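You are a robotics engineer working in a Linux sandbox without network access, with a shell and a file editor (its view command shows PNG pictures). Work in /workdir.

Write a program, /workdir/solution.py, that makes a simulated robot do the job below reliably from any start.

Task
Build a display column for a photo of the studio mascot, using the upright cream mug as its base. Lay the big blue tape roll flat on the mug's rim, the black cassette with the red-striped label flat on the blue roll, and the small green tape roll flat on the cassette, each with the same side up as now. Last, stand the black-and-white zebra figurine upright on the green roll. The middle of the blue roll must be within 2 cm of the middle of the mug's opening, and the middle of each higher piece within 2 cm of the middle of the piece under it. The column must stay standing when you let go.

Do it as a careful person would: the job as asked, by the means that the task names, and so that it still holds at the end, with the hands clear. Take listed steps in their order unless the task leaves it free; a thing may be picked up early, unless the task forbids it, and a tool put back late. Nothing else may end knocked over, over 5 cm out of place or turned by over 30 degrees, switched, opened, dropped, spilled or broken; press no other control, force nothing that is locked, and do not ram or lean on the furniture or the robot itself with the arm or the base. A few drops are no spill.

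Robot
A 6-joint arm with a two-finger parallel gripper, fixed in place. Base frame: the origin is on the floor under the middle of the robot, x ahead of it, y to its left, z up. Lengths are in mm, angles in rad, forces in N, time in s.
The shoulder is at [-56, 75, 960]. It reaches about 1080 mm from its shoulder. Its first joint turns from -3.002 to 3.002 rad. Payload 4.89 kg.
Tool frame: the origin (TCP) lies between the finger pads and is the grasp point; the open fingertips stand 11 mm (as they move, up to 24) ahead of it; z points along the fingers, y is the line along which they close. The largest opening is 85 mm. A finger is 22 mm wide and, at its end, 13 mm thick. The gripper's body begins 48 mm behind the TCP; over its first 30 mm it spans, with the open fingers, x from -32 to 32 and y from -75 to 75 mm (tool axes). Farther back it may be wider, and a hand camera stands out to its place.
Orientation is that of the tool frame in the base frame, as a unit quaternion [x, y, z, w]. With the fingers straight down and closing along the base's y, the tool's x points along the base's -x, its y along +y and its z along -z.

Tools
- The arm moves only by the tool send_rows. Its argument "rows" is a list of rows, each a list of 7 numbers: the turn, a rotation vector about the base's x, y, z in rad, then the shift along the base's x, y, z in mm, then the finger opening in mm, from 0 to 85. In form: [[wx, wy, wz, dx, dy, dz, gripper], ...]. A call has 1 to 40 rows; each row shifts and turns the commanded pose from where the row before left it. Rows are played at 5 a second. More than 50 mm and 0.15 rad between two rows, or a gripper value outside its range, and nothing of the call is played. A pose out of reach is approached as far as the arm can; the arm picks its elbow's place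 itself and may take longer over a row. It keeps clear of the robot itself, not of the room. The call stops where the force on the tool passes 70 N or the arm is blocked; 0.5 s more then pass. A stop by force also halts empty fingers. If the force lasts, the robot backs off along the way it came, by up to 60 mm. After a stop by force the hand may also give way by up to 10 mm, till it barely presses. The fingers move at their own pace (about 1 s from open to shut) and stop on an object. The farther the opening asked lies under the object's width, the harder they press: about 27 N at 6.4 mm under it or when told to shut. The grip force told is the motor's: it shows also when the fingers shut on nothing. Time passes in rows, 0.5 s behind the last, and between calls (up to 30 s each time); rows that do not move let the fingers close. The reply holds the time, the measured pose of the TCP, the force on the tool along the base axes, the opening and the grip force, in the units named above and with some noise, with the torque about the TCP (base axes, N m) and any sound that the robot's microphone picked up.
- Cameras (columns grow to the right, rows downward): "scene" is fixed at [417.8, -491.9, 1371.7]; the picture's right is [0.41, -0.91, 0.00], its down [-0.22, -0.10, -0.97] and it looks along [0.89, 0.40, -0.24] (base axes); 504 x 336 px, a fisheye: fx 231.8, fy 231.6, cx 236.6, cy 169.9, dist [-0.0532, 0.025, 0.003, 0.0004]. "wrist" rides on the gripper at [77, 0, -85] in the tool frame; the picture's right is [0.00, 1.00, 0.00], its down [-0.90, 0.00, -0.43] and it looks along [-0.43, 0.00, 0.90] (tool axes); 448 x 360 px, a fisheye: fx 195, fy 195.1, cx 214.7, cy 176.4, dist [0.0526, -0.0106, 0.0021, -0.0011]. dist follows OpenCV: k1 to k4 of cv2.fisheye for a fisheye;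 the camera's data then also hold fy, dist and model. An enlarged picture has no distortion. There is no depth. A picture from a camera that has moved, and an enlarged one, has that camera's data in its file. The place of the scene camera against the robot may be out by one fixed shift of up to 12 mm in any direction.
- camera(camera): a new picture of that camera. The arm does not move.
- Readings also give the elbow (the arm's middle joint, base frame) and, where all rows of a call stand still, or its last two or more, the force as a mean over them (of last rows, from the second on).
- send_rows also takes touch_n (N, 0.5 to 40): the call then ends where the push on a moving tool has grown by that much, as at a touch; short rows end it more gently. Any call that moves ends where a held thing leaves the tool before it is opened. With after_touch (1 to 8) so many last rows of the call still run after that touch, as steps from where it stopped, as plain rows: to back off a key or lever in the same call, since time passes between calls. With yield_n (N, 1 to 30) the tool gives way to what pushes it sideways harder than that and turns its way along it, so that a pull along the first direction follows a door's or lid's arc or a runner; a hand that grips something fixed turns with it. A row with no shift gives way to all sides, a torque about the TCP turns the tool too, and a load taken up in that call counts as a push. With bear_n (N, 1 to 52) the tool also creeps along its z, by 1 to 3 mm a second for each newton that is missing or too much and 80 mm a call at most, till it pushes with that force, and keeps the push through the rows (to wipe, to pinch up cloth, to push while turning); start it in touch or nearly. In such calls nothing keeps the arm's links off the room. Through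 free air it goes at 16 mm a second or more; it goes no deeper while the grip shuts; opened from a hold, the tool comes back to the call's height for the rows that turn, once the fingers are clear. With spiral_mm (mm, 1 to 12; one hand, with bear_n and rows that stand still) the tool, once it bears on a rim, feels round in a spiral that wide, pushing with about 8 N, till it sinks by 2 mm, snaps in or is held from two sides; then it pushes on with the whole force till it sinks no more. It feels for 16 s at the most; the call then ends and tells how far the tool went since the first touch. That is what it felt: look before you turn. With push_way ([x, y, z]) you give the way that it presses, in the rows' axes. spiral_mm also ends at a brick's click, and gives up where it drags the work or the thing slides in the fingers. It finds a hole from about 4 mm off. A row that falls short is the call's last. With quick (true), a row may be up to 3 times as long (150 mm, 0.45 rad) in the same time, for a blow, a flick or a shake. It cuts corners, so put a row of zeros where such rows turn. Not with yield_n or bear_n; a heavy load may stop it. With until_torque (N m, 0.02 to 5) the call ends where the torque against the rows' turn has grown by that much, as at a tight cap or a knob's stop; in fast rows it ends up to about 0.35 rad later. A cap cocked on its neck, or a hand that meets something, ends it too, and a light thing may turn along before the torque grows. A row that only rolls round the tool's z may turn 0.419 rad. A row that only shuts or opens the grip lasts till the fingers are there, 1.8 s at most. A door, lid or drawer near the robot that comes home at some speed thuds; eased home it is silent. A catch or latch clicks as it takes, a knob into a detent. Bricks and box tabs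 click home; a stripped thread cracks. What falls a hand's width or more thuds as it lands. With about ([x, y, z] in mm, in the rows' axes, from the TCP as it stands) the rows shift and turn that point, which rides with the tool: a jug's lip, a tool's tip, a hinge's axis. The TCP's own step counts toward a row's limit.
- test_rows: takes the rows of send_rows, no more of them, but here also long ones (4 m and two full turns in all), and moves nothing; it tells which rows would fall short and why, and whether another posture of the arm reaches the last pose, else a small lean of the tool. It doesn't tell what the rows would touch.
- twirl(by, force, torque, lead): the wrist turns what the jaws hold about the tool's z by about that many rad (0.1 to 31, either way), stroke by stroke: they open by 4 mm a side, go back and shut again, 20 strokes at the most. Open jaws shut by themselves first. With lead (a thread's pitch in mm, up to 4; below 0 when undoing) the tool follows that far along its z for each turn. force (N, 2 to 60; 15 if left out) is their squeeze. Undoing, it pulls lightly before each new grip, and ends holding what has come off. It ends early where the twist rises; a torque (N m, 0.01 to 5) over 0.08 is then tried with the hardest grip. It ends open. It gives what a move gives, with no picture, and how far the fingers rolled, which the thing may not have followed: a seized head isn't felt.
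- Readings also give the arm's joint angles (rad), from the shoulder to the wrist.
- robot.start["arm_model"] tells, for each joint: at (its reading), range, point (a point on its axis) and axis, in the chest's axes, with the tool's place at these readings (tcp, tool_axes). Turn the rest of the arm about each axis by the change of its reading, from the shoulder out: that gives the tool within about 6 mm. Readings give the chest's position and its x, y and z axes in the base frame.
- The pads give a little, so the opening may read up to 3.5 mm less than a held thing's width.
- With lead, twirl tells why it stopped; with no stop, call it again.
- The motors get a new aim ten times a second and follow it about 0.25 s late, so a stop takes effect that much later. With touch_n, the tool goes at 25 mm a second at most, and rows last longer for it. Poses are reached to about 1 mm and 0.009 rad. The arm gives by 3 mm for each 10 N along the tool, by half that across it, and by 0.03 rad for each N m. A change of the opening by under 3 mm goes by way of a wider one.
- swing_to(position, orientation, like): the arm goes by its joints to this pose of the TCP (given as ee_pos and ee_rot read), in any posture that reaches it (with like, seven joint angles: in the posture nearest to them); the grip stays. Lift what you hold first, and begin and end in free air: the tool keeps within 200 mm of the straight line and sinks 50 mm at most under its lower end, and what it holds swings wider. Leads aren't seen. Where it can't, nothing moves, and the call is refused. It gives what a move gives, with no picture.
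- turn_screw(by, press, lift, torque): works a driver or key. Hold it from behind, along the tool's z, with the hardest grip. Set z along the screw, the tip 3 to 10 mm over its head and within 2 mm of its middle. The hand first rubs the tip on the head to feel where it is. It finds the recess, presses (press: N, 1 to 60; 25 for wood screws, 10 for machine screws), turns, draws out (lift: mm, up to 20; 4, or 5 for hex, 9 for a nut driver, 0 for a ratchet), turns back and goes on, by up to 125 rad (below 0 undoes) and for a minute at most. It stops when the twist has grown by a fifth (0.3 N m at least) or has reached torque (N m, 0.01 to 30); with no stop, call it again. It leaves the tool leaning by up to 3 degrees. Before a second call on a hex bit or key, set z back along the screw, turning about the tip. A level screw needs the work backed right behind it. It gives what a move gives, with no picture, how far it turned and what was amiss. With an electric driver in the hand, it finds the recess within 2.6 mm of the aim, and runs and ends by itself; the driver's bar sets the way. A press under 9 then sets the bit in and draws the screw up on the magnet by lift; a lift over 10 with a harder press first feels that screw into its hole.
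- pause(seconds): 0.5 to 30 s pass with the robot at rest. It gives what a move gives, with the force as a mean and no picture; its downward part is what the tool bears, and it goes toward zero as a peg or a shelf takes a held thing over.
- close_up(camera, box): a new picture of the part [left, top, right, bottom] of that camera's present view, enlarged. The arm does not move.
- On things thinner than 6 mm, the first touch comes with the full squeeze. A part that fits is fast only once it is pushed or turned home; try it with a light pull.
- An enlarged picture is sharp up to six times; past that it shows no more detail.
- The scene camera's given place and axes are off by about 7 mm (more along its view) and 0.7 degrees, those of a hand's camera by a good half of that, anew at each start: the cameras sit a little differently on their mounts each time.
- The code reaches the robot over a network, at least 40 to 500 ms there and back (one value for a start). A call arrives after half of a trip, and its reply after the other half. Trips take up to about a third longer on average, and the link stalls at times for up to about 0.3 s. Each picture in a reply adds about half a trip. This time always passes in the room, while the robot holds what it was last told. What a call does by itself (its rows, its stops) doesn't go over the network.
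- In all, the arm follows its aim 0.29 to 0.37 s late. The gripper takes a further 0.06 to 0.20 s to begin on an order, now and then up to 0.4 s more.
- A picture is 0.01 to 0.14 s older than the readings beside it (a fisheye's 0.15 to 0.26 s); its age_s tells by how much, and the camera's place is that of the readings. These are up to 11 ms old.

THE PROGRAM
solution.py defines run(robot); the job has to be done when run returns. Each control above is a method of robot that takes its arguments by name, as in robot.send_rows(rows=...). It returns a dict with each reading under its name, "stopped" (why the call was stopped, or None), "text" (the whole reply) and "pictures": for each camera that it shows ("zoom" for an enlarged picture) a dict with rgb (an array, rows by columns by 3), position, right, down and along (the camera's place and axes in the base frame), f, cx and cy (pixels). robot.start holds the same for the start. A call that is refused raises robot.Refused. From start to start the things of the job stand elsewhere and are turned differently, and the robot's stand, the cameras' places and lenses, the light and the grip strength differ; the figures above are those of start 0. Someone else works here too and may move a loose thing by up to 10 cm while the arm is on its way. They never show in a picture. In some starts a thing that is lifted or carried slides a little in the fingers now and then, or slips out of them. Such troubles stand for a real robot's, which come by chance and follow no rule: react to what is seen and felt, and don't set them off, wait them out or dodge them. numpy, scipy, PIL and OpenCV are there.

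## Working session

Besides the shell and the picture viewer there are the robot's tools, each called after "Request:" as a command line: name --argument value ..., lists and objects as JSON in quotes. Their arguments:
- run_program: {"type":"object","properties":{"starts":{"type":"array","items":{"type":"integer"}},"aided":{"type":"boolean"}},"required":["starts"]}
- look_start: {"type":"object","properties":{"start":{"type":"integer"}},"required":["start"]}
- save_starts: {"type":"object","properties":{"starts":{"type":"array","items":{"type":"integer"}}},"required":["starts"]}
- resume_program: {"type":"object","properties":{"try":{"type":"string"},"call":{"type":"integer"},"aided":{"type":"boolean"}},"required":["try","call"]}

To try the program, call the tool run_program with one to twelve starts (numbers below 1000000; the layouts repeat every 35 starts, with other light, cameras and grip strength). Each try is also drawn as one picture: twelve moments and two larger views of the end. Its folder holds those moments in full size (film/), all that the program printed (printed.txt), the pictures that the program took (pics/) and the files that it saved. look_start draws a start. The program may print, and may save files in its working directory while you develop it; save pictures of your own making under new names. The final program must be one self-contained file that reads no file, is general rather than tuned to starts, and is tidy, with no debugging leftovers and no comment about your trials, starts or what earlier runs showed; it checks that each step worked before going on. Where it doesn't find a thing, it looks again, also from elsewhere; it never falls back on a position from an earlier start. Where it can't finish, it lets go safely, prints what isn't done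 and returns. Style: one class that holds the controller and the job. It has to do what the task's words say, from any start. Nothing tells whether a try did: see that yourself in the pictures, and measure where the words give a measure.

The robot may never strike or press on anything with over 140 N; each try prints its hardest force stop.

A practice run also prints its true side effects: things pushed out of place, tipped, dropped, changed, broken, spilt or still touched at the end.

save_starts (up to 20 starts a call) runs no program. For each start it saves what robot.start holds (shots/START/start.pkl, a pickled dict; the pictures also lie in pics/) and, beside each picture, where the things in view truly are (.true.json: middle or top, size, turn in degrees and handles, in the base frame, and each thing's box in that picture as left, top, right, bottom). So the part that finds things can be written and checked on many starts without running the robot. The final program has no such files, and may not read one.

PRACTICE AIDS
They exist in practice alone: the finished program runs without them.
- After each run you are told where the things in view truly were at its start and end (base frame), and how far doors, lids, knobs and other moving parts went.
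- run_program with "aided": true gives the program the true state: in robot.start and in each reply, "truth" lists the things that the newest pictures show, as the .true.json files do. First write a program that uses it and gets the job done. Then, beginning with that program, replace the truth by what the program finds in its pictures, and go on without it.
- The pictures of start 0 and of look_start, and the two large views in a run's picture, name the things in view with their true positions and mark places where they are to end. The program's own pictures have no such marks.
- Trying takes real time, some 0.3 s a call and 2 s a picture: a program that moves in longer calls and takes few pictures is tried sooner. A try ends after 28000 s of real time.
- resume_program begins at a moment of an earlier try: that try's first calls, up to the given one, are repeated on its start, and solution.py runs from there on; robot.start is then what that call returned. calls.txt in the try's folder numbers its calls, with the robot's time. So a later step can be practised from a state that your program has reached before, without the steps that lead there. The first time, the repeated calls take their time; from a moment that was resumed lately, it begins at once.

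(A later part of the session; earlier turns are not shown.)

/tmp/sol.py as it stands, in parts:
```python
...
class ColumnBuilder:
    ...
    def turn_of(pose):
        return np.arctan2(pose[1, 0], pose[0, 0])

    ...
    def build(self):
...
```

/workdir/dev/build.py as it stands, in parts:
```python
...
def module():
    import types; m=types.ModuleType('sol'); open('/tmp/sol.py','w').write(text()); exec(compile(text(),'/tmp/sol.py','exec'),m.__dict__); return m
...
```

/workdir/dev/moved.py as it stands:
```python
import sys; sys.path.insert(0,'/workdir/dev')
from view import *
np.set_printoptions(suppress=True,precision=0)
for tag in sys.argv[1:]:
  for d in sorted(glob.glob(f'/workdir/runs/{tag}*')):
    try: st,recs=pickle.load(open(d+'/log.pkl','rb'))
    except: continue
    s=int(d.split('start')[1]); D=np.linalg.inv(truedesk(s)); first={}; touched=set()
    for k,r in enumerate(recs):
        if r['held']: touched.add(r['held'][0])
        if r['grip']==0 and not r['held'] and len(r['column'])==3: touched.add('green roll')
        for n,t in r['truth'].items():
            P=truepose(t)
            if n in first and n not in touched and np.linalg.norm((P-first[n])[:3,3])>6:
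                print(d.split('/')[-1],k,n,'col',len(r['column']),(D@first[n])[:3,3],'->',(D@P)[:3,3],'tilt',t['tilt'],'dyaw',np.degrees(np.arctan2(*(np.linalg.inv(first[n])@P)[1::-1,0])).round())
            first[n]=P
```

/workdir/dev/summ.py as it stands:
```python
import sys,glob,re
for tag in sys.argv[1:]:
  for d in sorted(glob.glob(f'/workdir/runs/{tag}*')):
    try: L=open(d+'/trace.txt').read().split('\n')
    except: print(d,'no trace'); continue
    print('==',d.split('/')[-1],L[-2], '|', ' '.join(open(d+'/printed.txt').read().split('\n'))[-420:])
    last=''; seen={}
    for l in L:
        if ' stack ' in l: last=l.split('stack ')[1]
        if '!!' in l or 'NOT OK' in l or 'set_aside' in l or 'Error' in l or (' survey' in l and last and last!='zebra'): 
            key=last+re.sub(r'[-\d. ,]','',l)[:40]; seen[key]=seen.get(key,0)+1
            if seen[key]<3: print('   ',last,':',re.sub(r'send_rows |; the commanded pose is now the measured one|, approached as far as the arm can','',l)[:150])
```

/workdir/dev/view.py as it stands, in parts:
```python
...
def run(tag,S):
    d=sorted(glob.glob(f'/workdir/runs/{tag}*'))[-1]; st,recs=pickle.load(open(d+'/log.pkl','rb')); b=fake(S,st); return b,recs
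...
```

Request:
run_program --starts '[17,21,19,7,16,24,22]' --aided true

```text
start 17: the program ran to its end; ended at 383 s after 172 calls; force stops 0; side effects: none; picture: runs/024_start17/film.png
truly, at the start (base frame, mm): masking tape middle [288.0, -709.0, 812.0], turned 96.0 degrees; mug middle [68.0, -649.0, 847.0], turned 70.0 degrees; cassette middle [338.0, -581.0, 804.0], turned 180.0 degrees; insulating tape middle [253.0, -904.0, 809.0], turned -17.0 degrees; interface link button middle [71.0, -775.0, 836.0], slid to -0.0 (shut 0.0, open 2.0); interface mute button middle [36.0, -775.0, 836.0], slid to -0.0 (shut 0.0, open 2.0); ctrl key middle [-89.0, -640.0, 807.0], slid to -0.0 (shut 0.0, open 2.0); shift key middle [-99.0, -658.0, 809.0], slid to -0.0 (shut 0.0, open 2.0); interface cut button middle [71.0, -806.0, 842.0], slid to -0.0 (shut 0.0, open 2.0); caps key middle [-95.0, -676.0, 810.0], slid to -0.0 (shut 0.0, open 2.0); interface phase button middle [35.0, -805.0, 842.0], slid to -0.0 (shut 0.0, open 2.0); fn key middle [-113.0, -639.0, 807.0], slid to -0.0 (shut 0.0, open 2.0); interface level dial middle [-31.0, -788.0, 846.0], turned to 130.0 degrees (shut 0.0, open 270.0); tab key middle [-93.0, -694.0, 812.0], slid to -0.0 (shut 0.0, open 2.0); piano e 2 key middle [104.0, -592.0, 730.0], turned to -0.0 degrees (shut 0.0, open 3.0); piano d 2 key middle [128.0, -593.0, 731.0], turned to -0.0 degrees (shut 0.0, open 3.0)
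truly, at the end (base frame, mm): masking tape middle [63.0, -667.0, 907.0], turned 54.0 degrees; mug middle [68.0, -649.0, 847.0], turned 70.0 degrees; cassette middle [63.0, -666.0, 924.0], turned -130.0 degrees; insulating tape middle [62.0, -666.0, 938.0], turned 0.0 degrees; zebra figurine middle [69.0, -670.0, 991.0], turned 149.0 degrees
truly, parts that move: interface link button slides from 0 (shut) to 2 (open) mm: -0 at the start, -0 to -0 on the way, -0 at the end; interface mute button slides from 0 (shut) to 2 (open) mm: -0 at the start, -0 to -0 on the way, -0 at the end; ctrl key slides from 0 (shut) to 2 (open) mm: -0 at the start, -0 to -0 on the way, -0 at the end; shift key slides from 0 (shut) to 2 (open) mm: -0 at the start, -0 to -0 on the way, -0 at the end; interface cut button slides from 0 (shut) to 2 (open) mm: -0 at the start, -0 to -0 on the way, -0 at the end; caps key slides from 0 (shut) to 2 (open) mm: -0 at the start, -0 to -0 on the way, -0 at the end; interface phase button slides from 0 (shut) to 2 (open) mm: -0 at the start, -0 to -0 on the way, -0 at the end; fn key slides from 0 (shut) to 2 (open) mm: -0 at the start, -0 to -0 on the way, -0 at the end
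The column stands.

start 21: the program ran to its end; ended at 207 s after 127 calls; force stops 0; side effects: tape tipped; tape was dropped, not set down; picture: runs/024_start21/film.png
truly, at the start (base frame, mm): masking tape middle [495.0, -155.0, 812.0], turned 80.0 degrees; mug middle [511.0, -299.0, 847.0], turned 179.0 degrees; cassette middle [588.0, -7.0, 804.0], turned -90.0 degrees; insulating tape middle [793.0, -122.0, 809.0], turned -42.0 degrees; zebra figurine middle [734.0, -865.0, 1056.0], turned -112.0 degrees; pocket tuner middle [761.0, 26.0, 1013.0], turned -59.0 degrees; jack adapter middle [714.0, 100.0, 1000.0], turned -60.0 degrees; jack adapter middle [705.0, 113.0, 1000.0], turned -65.0 degrees; jack adapter middle [692.0, 133.0, 1000.0], turned -58.0 degrees; wooden wedge middle [801.0, -81.0, 1006.0], turned -130.0 degrees; concrete block middle [843.0, 69.0, 1018.0], turned -62.0 degrees; recorder record button middle [622.0, 92.0, 875.0], slid to -0.0 (shut 0.0, open 2.0); recorder play button middle [618.0, 110.0, 875.0], slid to -0.0 (shut 0.0, open 2.0); active speaker middle [888.0, 70.0, 1184.0], turned -68.0 degrees; recorder check button middle [614.0, 128.0, 875.0], slid to -0.0 (shut 0.0, open 2.0); recorder new button middle [610.0, 146.0, 875.0], slid to -0.0 (shut 0.0, open 2.0)
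truly, at the end (base frame, mm): masking tape middle [529.0, -298.0, 907.0], turned 64.0 degrees; mug middle [511.0, -299.0, 847.0], turned 179.0 degrees; cassette middle [649.0, -17.0, 804.0], turned 135.0 degrees; insulating tape middle [793.0, -122.0, 809.0], turned -42.0 degrees; zebra figurine middle [734.0, -865.0, 1056.0], turned -112.0 degrees; jack adapter middle [692.0, 133.0, 1000.0], turned -58.0 degrees; jack adapter middle [705.0, 113.0, 1000.0], turned -65.0 degrees; jack adapter middle [714.0, 100.0, 1000.0], turned -60.0 degrees; passive speaker middle [854.0, 79.0, 1411.0], turned -64.0 degrees; pocket tuner middle [761.0, 26.0, 1013.0], turned -59.0 degrees
truly, parts that move: recorder record button slides from 0 (shut) to 2 (open) mm: -0 at the start, -0 to -0 on the way, -0 at the end; recorder play button slides from 0 (shut) to 2 (open) mm: -0 at the start, -0 to -0 on the way, -0 at the end; recorder check button slides from 0 (shut) to 2 (open) mm: -0 at the start, -0 to -0 on the way, -0 at the end; recorder new button slides from 0 (shut) to 2 (open) mm: -0 at the start, -0 to -0 on the way, -0 at the end; interface level dial turns from 0 (shut) to 270 (open) degrees: 130 at the start, 130 to 130 on the way, 130 at the end; interface link button slides from 0 (shut) to 2 (open) mm: -0 at the start, -0 to -0 on the way, -0 at the end; interface cut button slides from 0 (shut) to 2 (open) mm: -0 at the start, -0 to -0 on the way, -0 at the end; interface 48v button slides from 0 (shut) to 2 (open) mm: -0 at the start, -0 to -0 on the way, -0 at the end
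Trying again: the cassette slipped out of the fingers.
Stopped: the hand cannot reach the cassette, 928 mm from the shoulder.
Not done: cassette, green roll, zebra not on the column.

start 19: the program ran to its end; ended at 401 s after 196 calls; force stops 0; side effects: none; picture: runs/024_start19/film.png
truly, at the start (base frame, mm): masking tape middle [689.0, -6.0, 812.0], turned -16.0 degrees; mug middle [624.0, -183.0, 847.0], turned 121.0 degrees; cassette middle [613.0, 144.0, 804.0], turned -90.0 degrees; insulating tape middle [931.0, 1.0, 809.0], turned 174.0 degrees; zebra figurine middle [884.0, -715.0, 1056.0], turned -112.0 degrees; ctrl key middle [640.0, -289.0, 807.0], slid to -0.0 (shut 0.0, open 2.0); fn key middle [639.0, -313.0, 807.0], slid to -0.0 (shut 0.0, open 2.0); alt key middle [639.0, -336.0, 807.0], slid to -0.0 (shut 0.0, open 2.0); shift key middle [658.0, -299.0, 809.0], slid to -0.0 (shut 0.0, open 2.0); z key middle [657.0, -329.0, 809.0], slid to -0.0 (shut 0.0, open 2.0); x key middle [656.0, -348.0, 809.0], slid to -0.0 (shut 0.0, open 2.0); c key middle [656.0, -367.0, 809.0], slid to -0.0 (shut 0.0, open 2.0); caps key middle [676.0, -295.0, 810.0], slid to -0.0 (shut 0.0, open 2.0); a key middle [675.0, -321.0, 810.0], slid to -0.0 (shut 0.0, open 2.0); s key middle [675.0, -339.0, 810.0], slid to -0.0 (shut 0.0, open 2.0); space bar middle [637.0, -406.0, 807.0], slid to -0.0 (shut 0.0, open 2.0)
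truly, at the end (base frame, mm): masking tape middle [633.0, -199.0, 907.0], turned -42.0 degrees; mug middle [624.0, -183.0, 847.0], turned 121.0 degrees; cassette middle [634.0, -199.0, 924.0], turned -130.0 degrees; insulating tape middle [634.0, -198.0, 938.0], turned 164.0 degrees; zebra figurine middle [640.0, -194.0, 991.0], turned -122.0 degrees
truly, parts that move: ctrl key slides from 0 (shut) to 2 (open) mm: -0 at the start, -0 to -0 on the way, -0 at the end; fn key slides from 0 (shut) to 2 (open) mm: -0 at the start, -0 to -0 on the way, -0 at the end; alt key slides from 0 (shut) to 2 (open) mm: -0 at the start, -0 to -0 on the way, -0 at the end; shift key slides from 0 (shut) to 2 (open) mm: -0 at the start, -0 to -0 on the way, -0 at the end; z key slides from 0 (shut) to 2 (open) mm: -0 at the start, -0 to -0 on the way, -0 at the end; x key slides from 0 (shut) to 2 (open) mm: -0 at the start, -0 to -0 on the way, -0 at the end; c key slides from 0 (shut) to 2 (open) mm: -0 at the start, -0 to -0 on the way, -0 at the end; caps key slides from 0 (shut) to 2 (open) mm: -0 at the start, -0 to -0 on the way, -0 at the end
Trying again: the cassette was not between the fingers.
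Trying again: the zebra was not between the fingers.
The column stands.

start 7: the program ran to its end; ended at 153 s after 94 calls; force stops 0; side effects: tape tipped; tape was dropped, not set down; picture: runs/024_start7/film.png
truly, at the start (base frame, mm): masking tape middle [788.0, -50.0, 812.0], turned -143.0 degrees; mug middle [654.0, -126.0, 847.0], turned 173.0 degrees; cassette middle [900.0, 39.0, 804.0], turned -135.0 degrees; insulating tape middle [836.0, -172.0, 809.0], turned -8.0 degrees; zebra figurine middle [437.0, -741.0, 1056.0], turned -157.0 degrees; controller phones knob middle [588.0, -472.0, 875.0], turned to 0.0 degrees (shut 0.0, open 270.0); controller volume knob middle [549.0, -507.0, 877.0], turned to 100.0 degrees (shut 0.0, open 270.0); space bar middle [482.0, -348.0, 807.0], slid to -0.0 (shut 0.0, open 2.0); alt key middle [532.0, -300.0, 807.0], slid to -0.0 (shut 0.0, open 2.0); wooden shim middle [799.0, -396.0, 973.0], turned -149.0 degrees; j key middle [488.0, -392.0, 810.0], slid to -0.0 (shut 0.0, open 2.0); shift key middle [572.0, -288.0, 809.0], slid to -0.0 (shut 0.0, open 2.0); k key middle [475.0, -405.0, 810.0], slid to -0.0 (shut 0.0, open 2.0); caps key middle [588.0, -298.0, 810.0], slid to -0.0 (shut 0.0, open 2.0); alt key middle [431.0, -396.0, 807.0], slid to -0.0 (shut 0.0, open 2.0); tab key middle [602.0, -309.0, 812.0], slid to -0.0 (shut 0.0, open 2.0)
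truly, at the end (base frame, mm): masking tape middle [672.0, -129.0, 907.0], turned -139.0 degrees; mug middle [654.0, -126.0, 847.0], turned 173.0 degrees; cassette middle [730.0, -189.0, 804.0], turned -152.0 degrees; insulating tape middle [845.0, -170.0, 809.0], turned -7.0 degrees; zebra figurine middle [437.0, -741.0, 1056.0], turned -157.0 degrees
truly, parts that move: controller phones knob turns from 0 (shut) to 270 (open) degrees: 0 at the start, 0 to 0 on the way, 0 at the end; controller volume knob turns from 0 (shut) to 270 (open) degrees: 100 at the start, 100 to 100 on the way, 100 at the end; space bar slides from 0 (shut) to 2 (open) mm: -0 at the start, -0 to -0 on the way, -0 at the end; alt key slides from 0 (shut) to 2 (open) mm: -0 at the start, -0 to -0 on the way, -0 at the end; j key slides from 0 (shut) to 2 (open) mm: -0 at the start, -0 to -0 on the way, -0 at the end; shift key slides from 0 (shut) to 2 (open) mm: -0 at the start, -0 to -0 on the way, -0 at the end; k key slides from 0 (shut) to 2 (open) mm: -0 at the start, -0 to -0 on the way, -0 at the end; caps key slides from 0 (shut) to 2 (open) mm: -0 at the start, -0 to -0 on the way, -0 at the end
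Trying again: the cassette slipped out of the fingers.
Stopped: the hand cannot reach the cassette, 715 mm from the shoulder.
Not done: cassette, green roll, zebra not on the column.

start 16: the program ran to its end; ended at 270 s after 145 calls; force stops 0; side effects: none; picture: runs/024_start16/film.png
truly, at the start (base frame, mm): masking tape middle [670.0, -54.0, 812.0], turned 120.0 degrees; mug middle [580.0, -208.0, 847.0], turned 130.0 degrees; cassette middle [754.0, 48.0, 804.0], turned -135.0 degrees; insulating tape middle [829.0, -150.0, 809.0], turned -5.0 degrees; zebra figurine middle [367.0, -742.0, 1056.0], turned -157.0 degrees
truly, at the end (base frame, mm): masking tape middle [592.0, -221.0, 907.0], turned 101.0 degrees; mug middle [580.0, -208.0, 847.0], turned 130.0 degrees; cassette middle [594.0, -221.0, 924.0], turned -120.0 degrees; insulating tape middle [594.0, -221.0, 938.0], turned -19.0 degrees; zebra figurine middle [599.0, -216.0, 991.0], turned -139.0 degrees
truly, parts that move: interface level dial turns from 0 (shut) to 270 (open) degrees: 130 at the start, 130 to 130 on the way, 130 at the end; piano c 2 key turns from 0 (shut) to 3 (open) degrees: -0 at the start, -0 to -0 on the way, -0 at the end; interface link button slides from 0 (shut) to 2 (open) mm: -0 at the start, -0 to -0 on the way, -0 at the end; interface cut button slides from 0 (shut) to 2 (open) mm: -0 at the start, -0 to -0 on the way, -0 at the end; interface 48v button slides from 0 (shut) to 2 (open) mm: -0 at the start, -0 to -0 on the way, -0 at the end; interface mute button slides from 0 (shut) to 2 (open) mm: -0 at the start, -0 to -0 on the way, -0 at the end; interface phase button slides from 0 (shut) to 2 (open) mm: -0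 at the start, -0 to -0 on the way, -0 at the end; recorder record button slides from 0 (shut) to 2 (open) mm: -0 at the start, -0 to -0 on the way, -0 at the end
The column stands.

start 24: the program ran to its end; ended at 251 s after 144 calls; force stops 0; side effects: none; picture: runs/024_start24/film.png
truly, at the start (base frame, mm): masking tape middle [781.0, -17.0, 812.0], turned -129.0 degrees; mug middle [703.0, -125.0, 847.0], turned 153.0 degrees; cassette middle [936.0, 112.0, 804.0], turned -135.0 degrees; insulating tape middle [898.0, -126.0, 809.0], turned -93.0 degrees; zebra figurine middle [473.0, -706.0, 1056.0], turned -157.0 degrees
truly, at the end (base frame, mm): masking tape middle [720.0, -135.0, 907.0], turned -143.0 degrees; mug middle [703.0, -125.0, 847.0], turned 153.0 degrees; cassette middle [723.0, -130.0, 924.0], turned -110.0 degrees; insulating tape middle [722.0, -131.0, 938.0], turned -98.0 degrees; zebra figurine middle [724.0, -126.0, 991.0], turned -120.0 degrees
truly, parts that move: recorder record button slides from 0 (shut) to 2 (open) mm: -0 at the start, -0 to -0 on the way, -0 at the end; recorder play button slides from 0 (shut) to 2 (open) mm: -0 at the start, -0 to -0 on the way, -0 at the end; recorder check button slides from 0 (shut) to 2 (open) mm: -0 at the start, -0 to -0 on the way, -0 at the end; recorder new button slides from 0 (shut) to 2 (open) mm: -0 at the start, -0 to -0 on the way, -0 at the end; interface level dial turns from 0 (shut) to 270 (open) degrees: 130 at the start, 130 to 130 on the way, 130 at the end; interface link button slides from 0 (shut) to 2 (open) mm: -0 at the start, -0 to -0 on the way, -0 at the end; interface cut button slides from 0 (shut) to 2 (open)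 mm: -0 at the start, -0 to -0 on the way, -0 at the end; interface 48v button slides from 0 (shut) to 2 (open) mm: -0 at the start, -0 to -0 on the way, -0 at the end
The column stands.

start 22: the program ran to its end; ended at 125 s after 63 calls; force stops 0; side effects: none; picture: runs/024_start22/film.png
truly, at the start (base frame, mm): masking tape middle [287.0, -496.0, 812.0], turned 44.0 degrees; mug middle [101.0, -752.0, 847.0], turned -175.0 degrees; cassette middle [287.0, -703.0, 804.0], turned -135.0 degrees; insulating tape middle [423.0, -806.0, 809.0], turned -16.0 degrees; recorder record button middle [434.0, -587.0, 875.0], slid to -0.0 (shut 0.0, open 2.0); recorder play button middle [444.0, -571.0, 875.0], slid to -0.0 (shut 0.0, open 2.0)
truly, at the end (base frame, mm): masking tape middle [118.0, -751.0, 907.0], turned 38.0 degrees; mug middle [101.0, -752.0, 847.0], turned -175.0 degrees; cassette middle [357.0, -732.0, 804.0], turned -131.0 degrees; insulating tape middle [423.0, -806.0, 809.0], turned -16.0 degrees; zebra figurine middle [-164.0, -1343.0, 1056.0], turned -157.0 degrees
truly, parts that move: recorder record button slides from 0 (shut) to 2 (open) mm: -0 at the start, -0 to -0 on the way, -0 at the end; recorder play button slides from 0 (shut) to 2 (open) mm: -0 at the start, -0 to -0 on the way, -0 at the end; recorder check button slides from 0 (shut) to 2 (open) mm: -0 at the start, -0 to -0 on the way, -0 at the end; recorder new button slides from 0 (shut) to 2 (open) mm: -0 at the start, -0 to -0 on the way, -0 at the end; recorder power button slides from 0 (shut) to 2 (open) mm: -0 at the start, -0 to -0 on the way, -0 at the end; piano c 2 key turns from 0 (shut) to 3 (open) degrees: -0 at the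 start, -0 to -0 on the way, -0 at the end; piano a 2 key turns from 0 (shut) to 3 (open) degrees: -0 at the start, -0 to -0 on the way, -0 at the end; interface link button slides from 0 (shut) to 2 (open) mm: -0 at the start, -0 to -0 on the way, -0 at the end
Trying again: the cassette was not between the fingers.
Stopped: the hand cannot reach the cassette, 805 mm from the shoulder.
Not done: cassette, green roll, zebra not on the column.
```

```bash
cd /workdir/dev; python3 summ.py 024 | cut -c1-200 | grep -v "^=="; python3 moved.py 024; python3 - <<'E'
from view import *; import build
S=build.module(); np.set_printoptions(suppress=True,precision=0)
for s in(21,7,22):
    b,recs=run(f'024_start{s}',S); r=recs[-1]; D=np.linalg.inv(r['desk'])
    print(s,len(recs),{n:((D@p)[:3,3].round().tolist(),round(np.degrees(b.turn_of(D@p)))) for n,p in r['places'].items()},r['truth']['cassette'])
E
for s in 21 7; do sed -n '/stack cassette/,$p' /workdir/runs/024_start$s/trace.txt | cut -c1-130 | grep -v -E "check_column|column_stayed" | tail -22; echo; done
```

```text
    zebra : 170 351 !! None [871.8, -719.1, 1033.7] 68.4 [-0.5, -0.3, 0.0] ['out of reach: row 1 (row 1: joint 3 at its end (1 is at the shoulder); short by 3.0 m
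    cassette : 77 123  NOT OK [-0.2, 0.2, 0.4] 63.9
    cassette : 78 125 !! stopped in row 7: the held thing left the tool [591.2, -236.3, 1050.1] 24.8 [0.4, 0.5, -0.2] ['heard: thud']
    cassette : 90 144 survey
    cassette : 119 197 survey
    cassette : 60 106 !! stopped in row 13: the held thing left the tool [701.0, -180.8, 1021.2] 25.3 [-1.2, -0.2, 2.3] []
    cassette : 72 124 survey
024_start17 8 blue roll col 1 [ 158. -261.  800.] -> [ 144. -352.  800.] tilt 0 dyaw -1.0
024_start19 29 cassette col 2 [  62. -206.  800.] -> [  97. -160.  800.] tilt 0 dyaw 1.0
024_start22 23 cassette col 2 [ 199. -294.  800.] -> [ 269. -265.  800.] tilt 0 dyaw 4.0
024_start7 25 green roll col 2 [ 213. -381.  800.] -> [ 218. -373.  800.] tilt 0 dyaw 1.0
21 68 {'green roll': ([401.0, -317.0, 800.0], 0), 'mug': ([130.0, -499.0, 800.0], 4), 'blue roll': ([129.0, -499.0, 895.0], 5)} {'name': 'cassette', 'centre': [649.0, -17.0, 804.0], 'size': [100.0, 64.0, 9.0], 'yaw': 135.0, 'tilt': 180, 'foot_top_z': [800.0, 809.0]}
7 51 {'green roll': ([209.0, -381.0, 800.0], -6), 'mug': ([66.0, -463.0, 800.0], -10), 'blue roll': ([67.0, -463.0, 895.0], 55)} {'name': 'cassette', 'centre': [730.0, -189.0, 804.0], 'size': [100.0, 64.0, 9.0], 'yaw': -152.0, 'tilt': 180, 'foot_top_z': [800.0, 809.0]}
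22 27 {'green roll': ([379.0, -273.0, 800.0], -4), 'mug': ([115.0, -452.0, 800.0], 14), 'cassette': ([271.0, -269.0, 800.0], -86), 'blue roll': ([115.0, -452.0, 895.0], 45)} {'name': 'cassette', 'centre': [357.0, -732.0, 804.0], 'size': [100.0, 64.0, 9.0], 'yaw': -131.0, 'tilt': 0, 'foot_top_z': [800.0, 809.0]}
89 144   #39 cassette 0.0 0 err [-56.8, -221.1, 0.0] tilt 0.0/180
90 144   #40 cassette 0.82 9 err [60.7, -285.1, 0.0] tilt 0.0/180
90 144 survey
97 152   #46 cassette 0.8 4 err [54.7, 168.1, 0.0] tilt 0.0/180
100 159   #48 cassette 0.62 40 err [0.0, -3.1, 0.0] tilt 0.0/180
102 159   #50 cassette 0.61 22 err [164.7, -351.0, 0.0] tilt 0.0/180
104 159 pick cassette
107 170   #53 cassette 0.3 24 err [-0.1, 2.7, 0.0] tilt 0.0/180
107 170 locate cassette
109 176   #54 cassette 0.26 21 err [3.0, 3.0, 0.0] tilt 0.0/180
110 176   #55 cassette 0.67 6 err [-5.8, 132.1, 0.0] tilt 0.0/180
112 183   #56 cassette 0.36 29 err [1.3, -2.0, 0.0] tilt 0.0/180
113 183   #57 cassette 0.51 41 err [1.4, -3.5, 0.0] tilt 0.0/180
115 191   #58 cassette 0.28 22 err [2.5, 3.2, 0.0] tilt 0.0/180
116 191   #59 cassette 0.33 11 err [71.1, 126.6, 0.0] tilt 0.0/180
118 197   #60 cassette 0.41 33 err [1.8, 1.6, 0.0] tilt 0.0/180
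119 197   #61 cassette 0.24 9 err [2.2, 115.1, 0.0] tilt 0.0/180
119 197 survey
122 200   #63 cassette 0.51 41 err [-0.7, -1.8, 0.0] tilt 0.0/180
124 200   #65 cassette 0.57 25 err [211.7, -423.0, 0.0] tilt 0.0/180
126 200 stand_clear
127 207 end cpu 46

54 95   #23 cassette 0.98 78 err [0.4, -0.1, -0.0] tilt 0.0/0
59 103   #24 cassette 0.96 65 err [-0.2, -0.5, 0.5] tilt 0.5/0
59 103  held 63.9 tilt 0.3 [-0.1, 1.0, 0.8, 1.8, 1.6, 2.2]
59 103 put
59 103 locate blue roll
60 106 !! send_rows stopped in row 13: the held thing left the tool; the commanded pose is now the measured one [701.0, -180.8, 10
60 106 stack cassette
60 106 locate cassette
62 108   #25 cassette 0.24 17 err [-16.6, -4.6, 88.0] tilt 0.0/180
63 108   #26 cassette 0.51 41 err [38.6, -72.4, 88.0] tilt 0.0/180
65 114   #27 cassette 0.14 9 err [-15.0, 5.9, 88.0] tilt 0.0/180
66 114   #28 cassette 0.58 32 err [28.7, -78.7, 88.0] tilt 0.0/180
68 119   #29 cassette 0.25 20 err [42.1, -91.8, 88.0] tilt 0.0/180
69 119   #30 cassette 0.5 40 err [59.8, -130.9, 88.0] tilt 0.0/180
71 124   #31 cassette 0.18 14 err [25.5, -78.3, 88.0] tilt 0.0/180
72 124   #32 cassette 0.52 42 err [36.1, -91.0, 88.0] tilt 0.0/180
72 124 survey
81 135   #39 cassette 0.52 22 err [-1.4, -0.2, -0.0] tilt 0.0/180
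88 144   #45 cassette 0.56 34 err [0.2, -0.8, -0.0] tilt 0.0/180
93 144 pick cassette
93 144 stand_clear
94 153 end cpu 32
```

```bash
cd /workdir; ls; wc -l src/*.py; cat src/00_head.py src/10_geometry.py
```

```text
dev
pics
pose.pkl
runs
shots
solution.py
src
start0
tab.py
tab.txt
tab2.py
tab3.py
  127 src/00_head.py
  196 src/10_geometry.py
  159 src/20_motion.py
   62 src/30_camera.py
   68 src/40_marks.py
  141 src/50_finding.py
  155 src/55_looking.py
  261 src/60_handling.py
   84 src/70_job.py
 1253 total
"""Builds the mascot column: blue roll, cassette, green roll and zebra, stacked on the mug.

The hand camera finds the desk and the things on it. Every move is checked beforehand against a box
model of the furniture, every piece is measured again in the fingers, set down by touch and looked at.
Lengths are in mm and angles in rad. Poses are 4 x 4 matrices in the base frame.
"""
import functools
import itertools

import cv2
import numpy as np
from scipy.ndimage import gaussian_filter1d
from scipy.optimize import least_squares
from scipy.sparse.csgraph import dijkstra
from scipy.spatial.transform import Rotation

UP = np.array([0.0, 0.0, 1.0])
DESK_TOP = 800.0
TOLERANCE = {"blue roll": 6, "cassette": 6, "green roll": 6, "zebra": 8.5}  # how far off its seat it may be left
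HOVER = {"blue roll": 14, "cassette": 14, "green roll": 14, "zebra": 28}  # how far over its seat it is measured again
NO_WAY = "no free way"

# The furniture in the desk's own frame (origin under its front left corner, x to the back, y to the left):
# middle x, y, length, width, turn in degrees, foot, top.
FURNITURE = {
    "wall": (825, -1250, 50, 3800, 0, 0, 2500),
    "desk": (350, -800, 700, 1600, 0, 770, 800),
    "piano": (110, -930, 280, 1210, 0, 660, 745),
    "shelf": (480, -725, 380, 1450, 0, 953, 972),
    "left post": (482, -9, 375, 18, 0, 800, 953),
    "middle post": (520, -500, 300, 30, 0, 800, 953),
    "rack": (585, -262, 170, 485, 0, 800, 930),
    "preamps": (502, -1205, 335, 450, 0, 800, 953),
    "recorder": (238, -67, 104, 100, -78, 800, 896),
    "interface": (281, -538, 164, 170, -91, 800, 860),
    "controller": (300, -805, 220, 340, 0, 800, 905),
    "keyboard": (130, -839, 115, 422, 0, 800, 817),
    "trackball": (162, -1135, 245, 100, 0, 800, 858),
    "synth": (215, -1428, 190, 445, 0, 800, 885),
    "synth keys": (62, -1428, 115, 445, 0, 800, 850),
    "left block": (442, -131, 397, 260, -62, 972, 1064),
    "left speaker": (487, -130, 330, 246, -68, 1064, 1304),
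    "left top speaker": (453, -121, 382, 220, -64, 1304, 1519),
    "right block": (507, -1336, 397, 260, 62, 972, 1064),
    "right speaker": (540, -1410, 330, 246, 58, 1064, 1304),
    "right top speaker": (505, -1400, 390, 230, 60, 1304, 1519),
    "screen": (472, -748, 55, 652, 0, 1025, 1470),
    "shelf clutter": (470, -730, 280, 470, 0, 972, 1005),
    "direct box": (327, -1040, 124, 76, -95, 972, 1013),
    "side table": (-675, -1950, 1350, 600, 0, 720, 750),
    "lamp shade": (240, 490, 150, 280, 0, 1170, 1360),
    "lamp pole": (260, 583, 40, 40, 0, 0, 1300),
}

# The robot's own mast and the room in which its head turns, as prisms in the base frame: middle, half sizes, corner radius.
MAST = [((-97, -168, 1100), (0, 0, 400), 28.0), ((-97, -168, 1525), (0, 0, 53), 96.0)]

# The things as prisms in their own frames (origin in the middle of the foot): middle, half sizes, corner radius.
SOLIDS = {
    "mug": [((0, 0, 47.5), (0, 0, 47.5), 39.0), ((0, 0, 52), (0, 0, 36), 77.0)],
    "blue roll": [((0, 0, 12.5), (0, 0, 12.5), 56.0)],
    "cassette": [((0, 0, 4.5), (50, 32, 4.5), 0.0)],
    "green roll": [((0, 0, 9.5), (0, 0, 9.5), 31.0)],
    "zebra": [((0, 0, 22), (2, 0, 22), 23.0), ((12, 0, 65), (24, 2, 22), 12.0)],
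}
HEIGHT = {"mug": 95, "blue roll": 25, "cassette": 9, "green roll": 19, "zebra": 87}
ORDER = list(HEIGHT)
TURN_STEP = {"cassette": 0.13, "zebra": 0.17}  # for the search of things that are not round

# The zebra stands on the origin and faces along x. Its neck's sections (z, middle x, radius), its head's
# (x, middle z, radius), and their stripes: the width, then points as degrees round and mm along.
NECK = [(0, 0.5, 23.2), (13.6, 0.8, 21.9), (27.3, -1.4, 17.9), (41, -3, 15.1), (52.7, -3.9, 12.4), (62.4, -3.9, 7.8)]
HEAD = [(2, 56, 13.2), (9.7, 54.6, 14.9), (17.5, 52.8, 14.6), (25.4, 48.3, 12.2), (33.2, 42.6, 9.6)]
ZEBRA_BALLS = np.array([(x, 0, z, r) for z, x, r in NECK] + [(x, 0, z, r) for x, z, r in HEAD] + [(38, 0, 40, 12)])
NECK_STRIPES = [
    (3.4, [(0, 19.5), (15, 21), (27, 26.3), (33, 32.2), (38, 39)]),
    (2.2, [(0, 9.2), (20, 10.7), (38, 16.6), (52, 24.4), (60, 34), (65, 47)]),
    (2.9, [(25, 2.8), (50, 9.7), (70, 17.5), (84, 28.3), (96, 42), (104, 55.5)]),
    (2.4, [(56, 2.8), (80, 13.1), (101, 25.3), (118, 37), (133, 49.7), (150, 54.6)]),
    (3.2, [(80, 2.8), (100, 11.7), (120, 21), (142, 29.7), (162, 34.6)]),
    (2.4, [(100, 2.4), (120, 9.7), (140, 16.1), (165, 21)]),
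    (3.2, [(130, 2.8), (145, 6.3), (160, 8.7), (180, 9.2)]),
]
HEAD_STRIPES = [
    (2.2, [(0, 8.8), (60, 8.8), (95, 7.8), (130, 7.8)]),
    (2.2, [(0, 15.3), (160, 15.3)]),
    (2.0, [(0, 22), (70, 22.1), (140, 23.4), (180, 24.9)]),
    (1.8, [(0, 26.8), (70, 27.8), (120, 31.2)]),
]

# In the desk's frame: the lamp's bulb, and where things may lie (x range, y range, height).
LAMP = (235, 425, 1244)
FREE_DESK = ((10, 480), (-640, -10), DESK_TOP)
BOX_TOP = ((280, 376), (-1110, -970), 1013)
SHELF_TOP = ((300, 480), (-1220, -930), 972)

# Weights on the logs of red, green and blue. Each gives about 1 across an edge out of such a colour.
BRIGHT, BLUE, GREEN, RED, PALE = np.array([[0.4, 0.4, 0.4], [-0.6, 0, 0.6], [-0.8, 1.6, -0.8], [1.4, -1.4, 0], [-2, 0, 2]])

# How far a fit may move a pose: shifts and turns along its own axes, or along the tool's for a held piece.
ON_TABLE = np.array([15, 15, 0, 0, 0, 0.2])
LOOSE = np.array([6, 6, 6, 0.1, 0.1, 0.1])
IN_HAND = np.array([3, 1.5, 3, 0.03, 0.1, 0.03])
SMALL_SLIDE, LARGE_SLIDE = (4, 0.5, 4, 0.02, 0.1, 0.02), (11, 1.5, 11, 0.14, 0.35, 0.14)
MOUNT_SPREAD = np.array([3, 3, 4, 0.006, 0.006, 0.006])

# The arm: upper arm, forearm, the wrist's offset beside the arm's plane, wrist link, wrist to TCP.
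UPPER_ARM, FOREARM, WRIST_SIDE, WRIST_LINK, HAND_LENGTH = 425.0, 392.0, 134.0, 100.0, 242.1


class ColumnBuilder:
    def __init__(self, robot):
        self.robot = robot
        self.reading = robot.start
        model = robot.start["arm_model"]
        self.base = np.add(model["point"][0], robot.start["chest position"])
        self.limits = np.delete(model["range"], 2, axis=0)
        self.mount = np.linalg.inv(self.tool()) @ self.camera_pose(robot.start["pictures"]["wrist"])
        self.mount_error = np.zeros(6)
        self.grip = 85.0
        self.desk = None
        self.places = {}
        self.column = ["mug"]
        self.held = None
        self.width = 0.0
        self.marks = self.make_marks()
        self.random = np.random.default_rng(0)

    # ---- Geometry

    @staticmethod
    def frame(position, turn=0.0):
        """Level poses, turned about the vertical."""
        pose = np.tile(np.eye(4), np.broadcast_shapes(np.shape(position)[:-1], np.shape(turn)) + (1, 1))
        pose[..., 0, 0] = pose[..., 1, 1] = np.cos(turn)
        pose[..., 1, 0], pose[..., 0, 1], pose[..., :3, 3] = np.sin(turn), -np.sin(turn), position
        return pose

    @staticmethod
    def grid(*axes):
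        """Every combination of the values, a row each."""
        return np.stack(np.meshgrid(*axes, indexing="ij"), -1).reshape(-1, len(axes)).astype(float)

    @staticmethod
    def turn_of(pose):
        return np.arctan2(pose[1, 0], pose[0, 0])

    @staticmethod
    def apply(pose, points):
        return np.asarray(points) @ np.swapaxes(pose[..., :3, :3], -1, -2) + (
            pose[..., :3, 3] if pose.ndim == 2 else pose[..., None, :3, 3])

    @staticmethod
    def nudge(six):
        """The pose for a shift and a rotation vector."""
        pose = np.tile(np.eye(4), six.shape[:-1] + (1, 1))
        pose[..., :3, :3], pose[..., :3, 3] = Rotation.from_rotvec(six[..., 3:]).as_matrix(), six[..., :3]
        return pose

    @staticmethod
    def shifted(pose, by):
        pose = pose.copy()
        pose[..., :3, 3] += by
        return pose

    @staticmethod
    def hand_pose(position, heading, tilt):
        """Fingers down, leaning by tilt towards heading; they close along a level line across that heading."""
        heading, tilt = np.broadcast_arrays(heading, tilt)
        pose = np.zeros(heading.shape + (4, 4))
        pose[..., :3, 1] = np.stack([-np.sin(heading), np.cos(heading), 0 * tilt], -1)
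        pose[..., :3, 2] = np.stack([np.sin(tilt) * np.cos(heading), np.sin(tilt) * np.sin(heading), -np.cos(tilt)], -1)
        pose[..., :3, 0] = np.cross(pose[..., :3, 1], pose[..., :3, 2])
        pose[..., :3, 3], pose[..., 3, 3] = position, 1
        return pose

    def tool(self):
        pose = np.eye(4)
        pose[:3, :3], pose[:3, 3] = Rotation.from_quat(self.reading["ee_rot"]).as_matrix(), self.reading["ee_pos"]
        return pose

    def joints(self):
        return np.delete(self.reading["joint angles"], 2)

    # ---- The arm's shape and its clearance

    def forward(self, joints):
        """Tool poses and the centres of balls that cover the arm, for an array of joint angles."""
        swing, lift, bend, pitch, side, roll = np.moveaxis(joints, -1, 0)[..., None]
        ahead = np.concatenate([np.cos(swing), np.sin(swing), 0 * swing], -1)
        beside = np.cross(UP, ahead)
        elbow = self.base + UPPER_ARM * (np.sin(lift) * ahead + np.cos(lift) * UP)
        wrist = elbow + FOREARM * (np.sin(lift + bend) * ahead + np.cos(lift + bend) * UP)
        lean = lift + bend - pitch
        link = np.cos(lean) * ahead - np.sin(lean) * UP
        z = np.sin(side) * np.cross(link, -beside) + np.cos(side) * beside
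        x = -np.cos(roll) * link - np.sin(roll) * np.cross(z, link)
        knuckle = wrist + WRIST_SIDE * beside
        root = knuckle + WRIST_LINK * link
        pose = np.zeros(joints.shape[:-1] + (4, 4))
        pose[..., :3, :] = np.stack([x, np.cross(z, x), z, root + HAND_LENGTH * z], -1)
        pose[..., 3, 3] = 1
        balls = [(self.base + 138 * beside + k * (elbow - self.base), 68) for k in np.linspace(0, 1, 7)]
        balls += [(elbow + k * beside, 68) for k in (0, 70, 165)]
        balls += [(elbow + 7 * beside + k * (wrist - elbow), 46) for k in np.linspace(0.15, 1, 10)]
        balls += [(wrist + k * beside, 46) for k in (-25, 40, 70, 100)]
        balls += [(knuckle + k * link, 45) for k in (-32, 0, 33, 66)]
        balls += [(root + k * z, 43) for k in (-36, -10, 15, 40, 65, 90, 115)]
        return pose, np.stack([b[0] for b in balls], -2), np.array([b[1] for b in balls])

    def inverse(self, poses, posture=1):
        """Joint angles for an array of tool poses, and which poses can be reached. The elbow is up.
        In posture -1 the wrist is flipped, so that it lies above a leaning hand."""
        x, z = poses[..., :3, 0], poses[..., :3, 2]
        root = poses[..., :3, 3] - HAND_LENGTH * z - self.base
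        radius = np.maximum(np.hypot(root[..., 0], root[..., 1]), WRIST_SIDE)
        swing = np.arctan2(root[..., 1], root[..., 0]) - np.arcsin(WRIST_SIDE / radius)
        ahead = np.stack([np.cos(swing), np.sin(swing), 0 * swing], -1)
        beside = np.cross(UP, ahead)
        side = posture * np.arccos(np.clip(np.sum(z * beside, -1), -0.999, 0.999))
        link = np.cross(z, beside) / np.sin(side)[..., None]
        wrist = root - WRIST_LINK * link
        out, high = np.sum(wrist * ahead, -1), wrist[..., 2]
        cosine = (out ** 2 + high ** 2 - UPPER_ARM ** 2 - FOREARM ** 2) / (2 * UPPER_ARM * FOREARM)
        bend = np.arccos(np.clip(cosine, -1, 1))
        lift = np.arctan2(out, high) - np.arctan2(FOREARM * np.sin(bend), UPPER_ARM + FOREARM * np.cos(bend))
        pitch = lift + bend - np.arctan2(-link[..., 2], np.sum(link * ahead, -1))
        roll = np.arctan2(-np.sum(x * np.cross(z, link), -1), -np.sum(x * link, -1))
        joints = np.stack([swing, lift, bend, pitch, side, roll], -1)
        within = np.all((joints > self.limits[:, 0] + 0.04) & (joints < self.limits[:, 1] - 0.04), -1)
        return joints, within & (np.abs(np.sin(side)) > 0.35) & (radius > 230)

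    @staticmethod
    def tip_length(opening):
        """How far the fingertips stand ahead of the TCP."""
        return np.sqrt(57.15 ** 2 - (opening / 2 - 5.1) ** 2) - 32.6

    def hand_parts(self, opening, spacing=10):
        """Points on the surface of each part of the hand, in the tool's frame. The first four are the fingertips."""
        def box(*spans):
            grid = self.grid(*[np.linspace(low, high, int(abs(high - low) / spacing) + 2) for low, high in spans])
            return grid[np.any(np.isclose(grid[..., None], spans), axis=(1, 2))]

        def link(section, start, end):
            return np.concatenate([section + [0, *joint] for joint in np.linspace(start, end, 5)])

        half, tip = opening / 2, self.tip_length(opening)
        ball = box((-8, 8), (-8, 8), (-8, 8))
        ball *= 8 / np.linalg.norm(ball, axis=1, keepdims=True)
        side = [box((-11, 11), (half, half + 7.5), (tip - 37, tip)),
                box((-11, 11), (half + 7.5, half + 13), (tip - 37, tip - 5)),
                box((-12, 12), (half, half + 28), (tip - 56, tip - 39)),
                link(ball, (33, -81), (half + 29, tip - 35 - opening / 8)),
                link(box((-20, 20), (-7, 7), (-7, 7)), (13, -81), (half + 5, tip - 44))]
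        angles, z = self.grid(np.arange(24) * np.pi / 12, (-128, -113, -98)).T
        collar = np.stack([53 * np.cos(angles), 53 * np.sin(angles), z], -1)
        camera = self.apply(self.mount, box((-17, 17), (-15, 15), (-30, 0)))
        return [part * [1, sign, 1] for part in side for sign in (1, -1)] + [
            box((-22, 22), (-38, 38), (-100, -46)), box((-54, 32), (-18, 18), (-123, -78)), collar,
            box((38, 75), (-8, 8), (-128, -105)), camera]

    def obstacles(self, without=()):
        """Upright prisms with rounded corners: pose, half sizes, corner radius."""
        found = [(self.desk @ self.frame([x, y, (foot + top) / 2], np.radians(turn)),
                  np.array([length, width, top - foot]) / 2, 0.0)
                 for name, (x, y, length, width, turn, foot, top) in FURNITURE.items() if name not in without]
        for name, pose in self.places.items():
            if name not in without:
                found += self.prisms(SOLIDS[name], pose)
        return found

    def prisms(self, solids, pose):
        return [(pose @ self.frame(middle), np.array(half, float), radius) for middle, half, radius in solids]

    def gap(self, points, radii, obstacles, enough):
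        """For each set of balls, the smallest distance to an obstacle; no more than enough."""
        middle = (points.min(-2) + points.max(-2)) / 2
        bound = (np.linalg.norm(points - middle[:, None], axis=-1) + radii).max(-1)
        smallest = np.full(len(points), float(enough))

        def distance(at, pose, half, radius):
            local = np.abs((at - pose[:3, 3]) @ pose[:3, :3]) - half
            flat = np.hypot(np.maximum(local[..., 0], 0), np.maximum(local[..., 1], 0)) - radius
            flat += np.minimum(np.maximum(local[..., 0], local[..., 1]), 0)
            return (np.hypot(np.maximum(flat, 0), np.maximum(local[..., 2], 0))
                    + np.minimum(np.maximum(flat, local[..., 2]), 0))

        for obstacle in obstacles:
            near = distance(middle, *obstacle) - bound < smallest
            if near.any():
                smallest[near] = np.minimum(smallest[near], (distance(points[near], *obstacle) - radii).min(-1))
        return smallest

    def landing(self, pose):
        """Where a piece that falls straight down from a pose comes to lie."""
        drop = np.stack(np.broadcast_arrays(*pose[:2, 3], np.arange(round(pose[2, 3]) + 6, 0, -1.0)), -1)
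        landed = drop[self.gap(drop[:, None], 0, self.obstacles(), 1) < 0.5]
        return self.frame(landed[0] if len(landed) else [*pose[:2, 3], DESK_TOP], self.turn_of(pose))

    def apart(self, name, first, second):
        """How far apart two poses of a thing are; a round thing's turn does not count."""
        points = self.outline(name) if name in TURN_STEP else np.zeros((1, 3))
        return np.linalg.norm(self.apply(first - second, points), axis=1).max()

    def clearance(self, joints, opening=None, touched=(), enough=40, laden=True):
        """Room around the arm, the hand and what it holds, for each row of joint angles. The fingertips and the
        held piece may meet the things named as touched, and the hand may close round the first of these.
        Room to the mast counts threefold, since the robot keeps clear of that by itself."""
        poses, balls, radii = self.forward(joints)
        parts = self.hand_parts(self.grip if opening is None else opening, 15)
        tips = parts[:4] + ([self.apply(self.held[1], self.outline(self.held[0]))] if self.held and laden else [])
        return np.min([3 * self.gap(balls, radii.max(), self.prisms(MAST, np.eye(4)), enough),
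                       self.gap(balls, radii, self.obstacles(), enough),
                       self.gap(self.apply(poses, np.concatenate(parts[4:])), 0, self.obstacles(touched[:1]), enough),
                       self.gap(self.apply(poses, np.concatenate(tips)), 0, self.obstacles(touched), enough)], 0)

    @staticmethod
    def outline(name, margin=0, levels=(-1, 1)):
        """Points around the feet and the tops of a thing's solids, in its own frame."""
        angles = np.linspace(0, 2 * np.pi, 24, endpoint=False) + 0.1
        round_ = np.stack([np.cos(angles), np.sin(angles), 0 * angles], -1)
        return np.concatenate([middle + np.sign(round_) * half + (radius + margin) * round_ + level * half[2] * UP
                               for middle, half, radius in SOLIDS[name][:1 if name == "mug" else 2] for level in levels])
```

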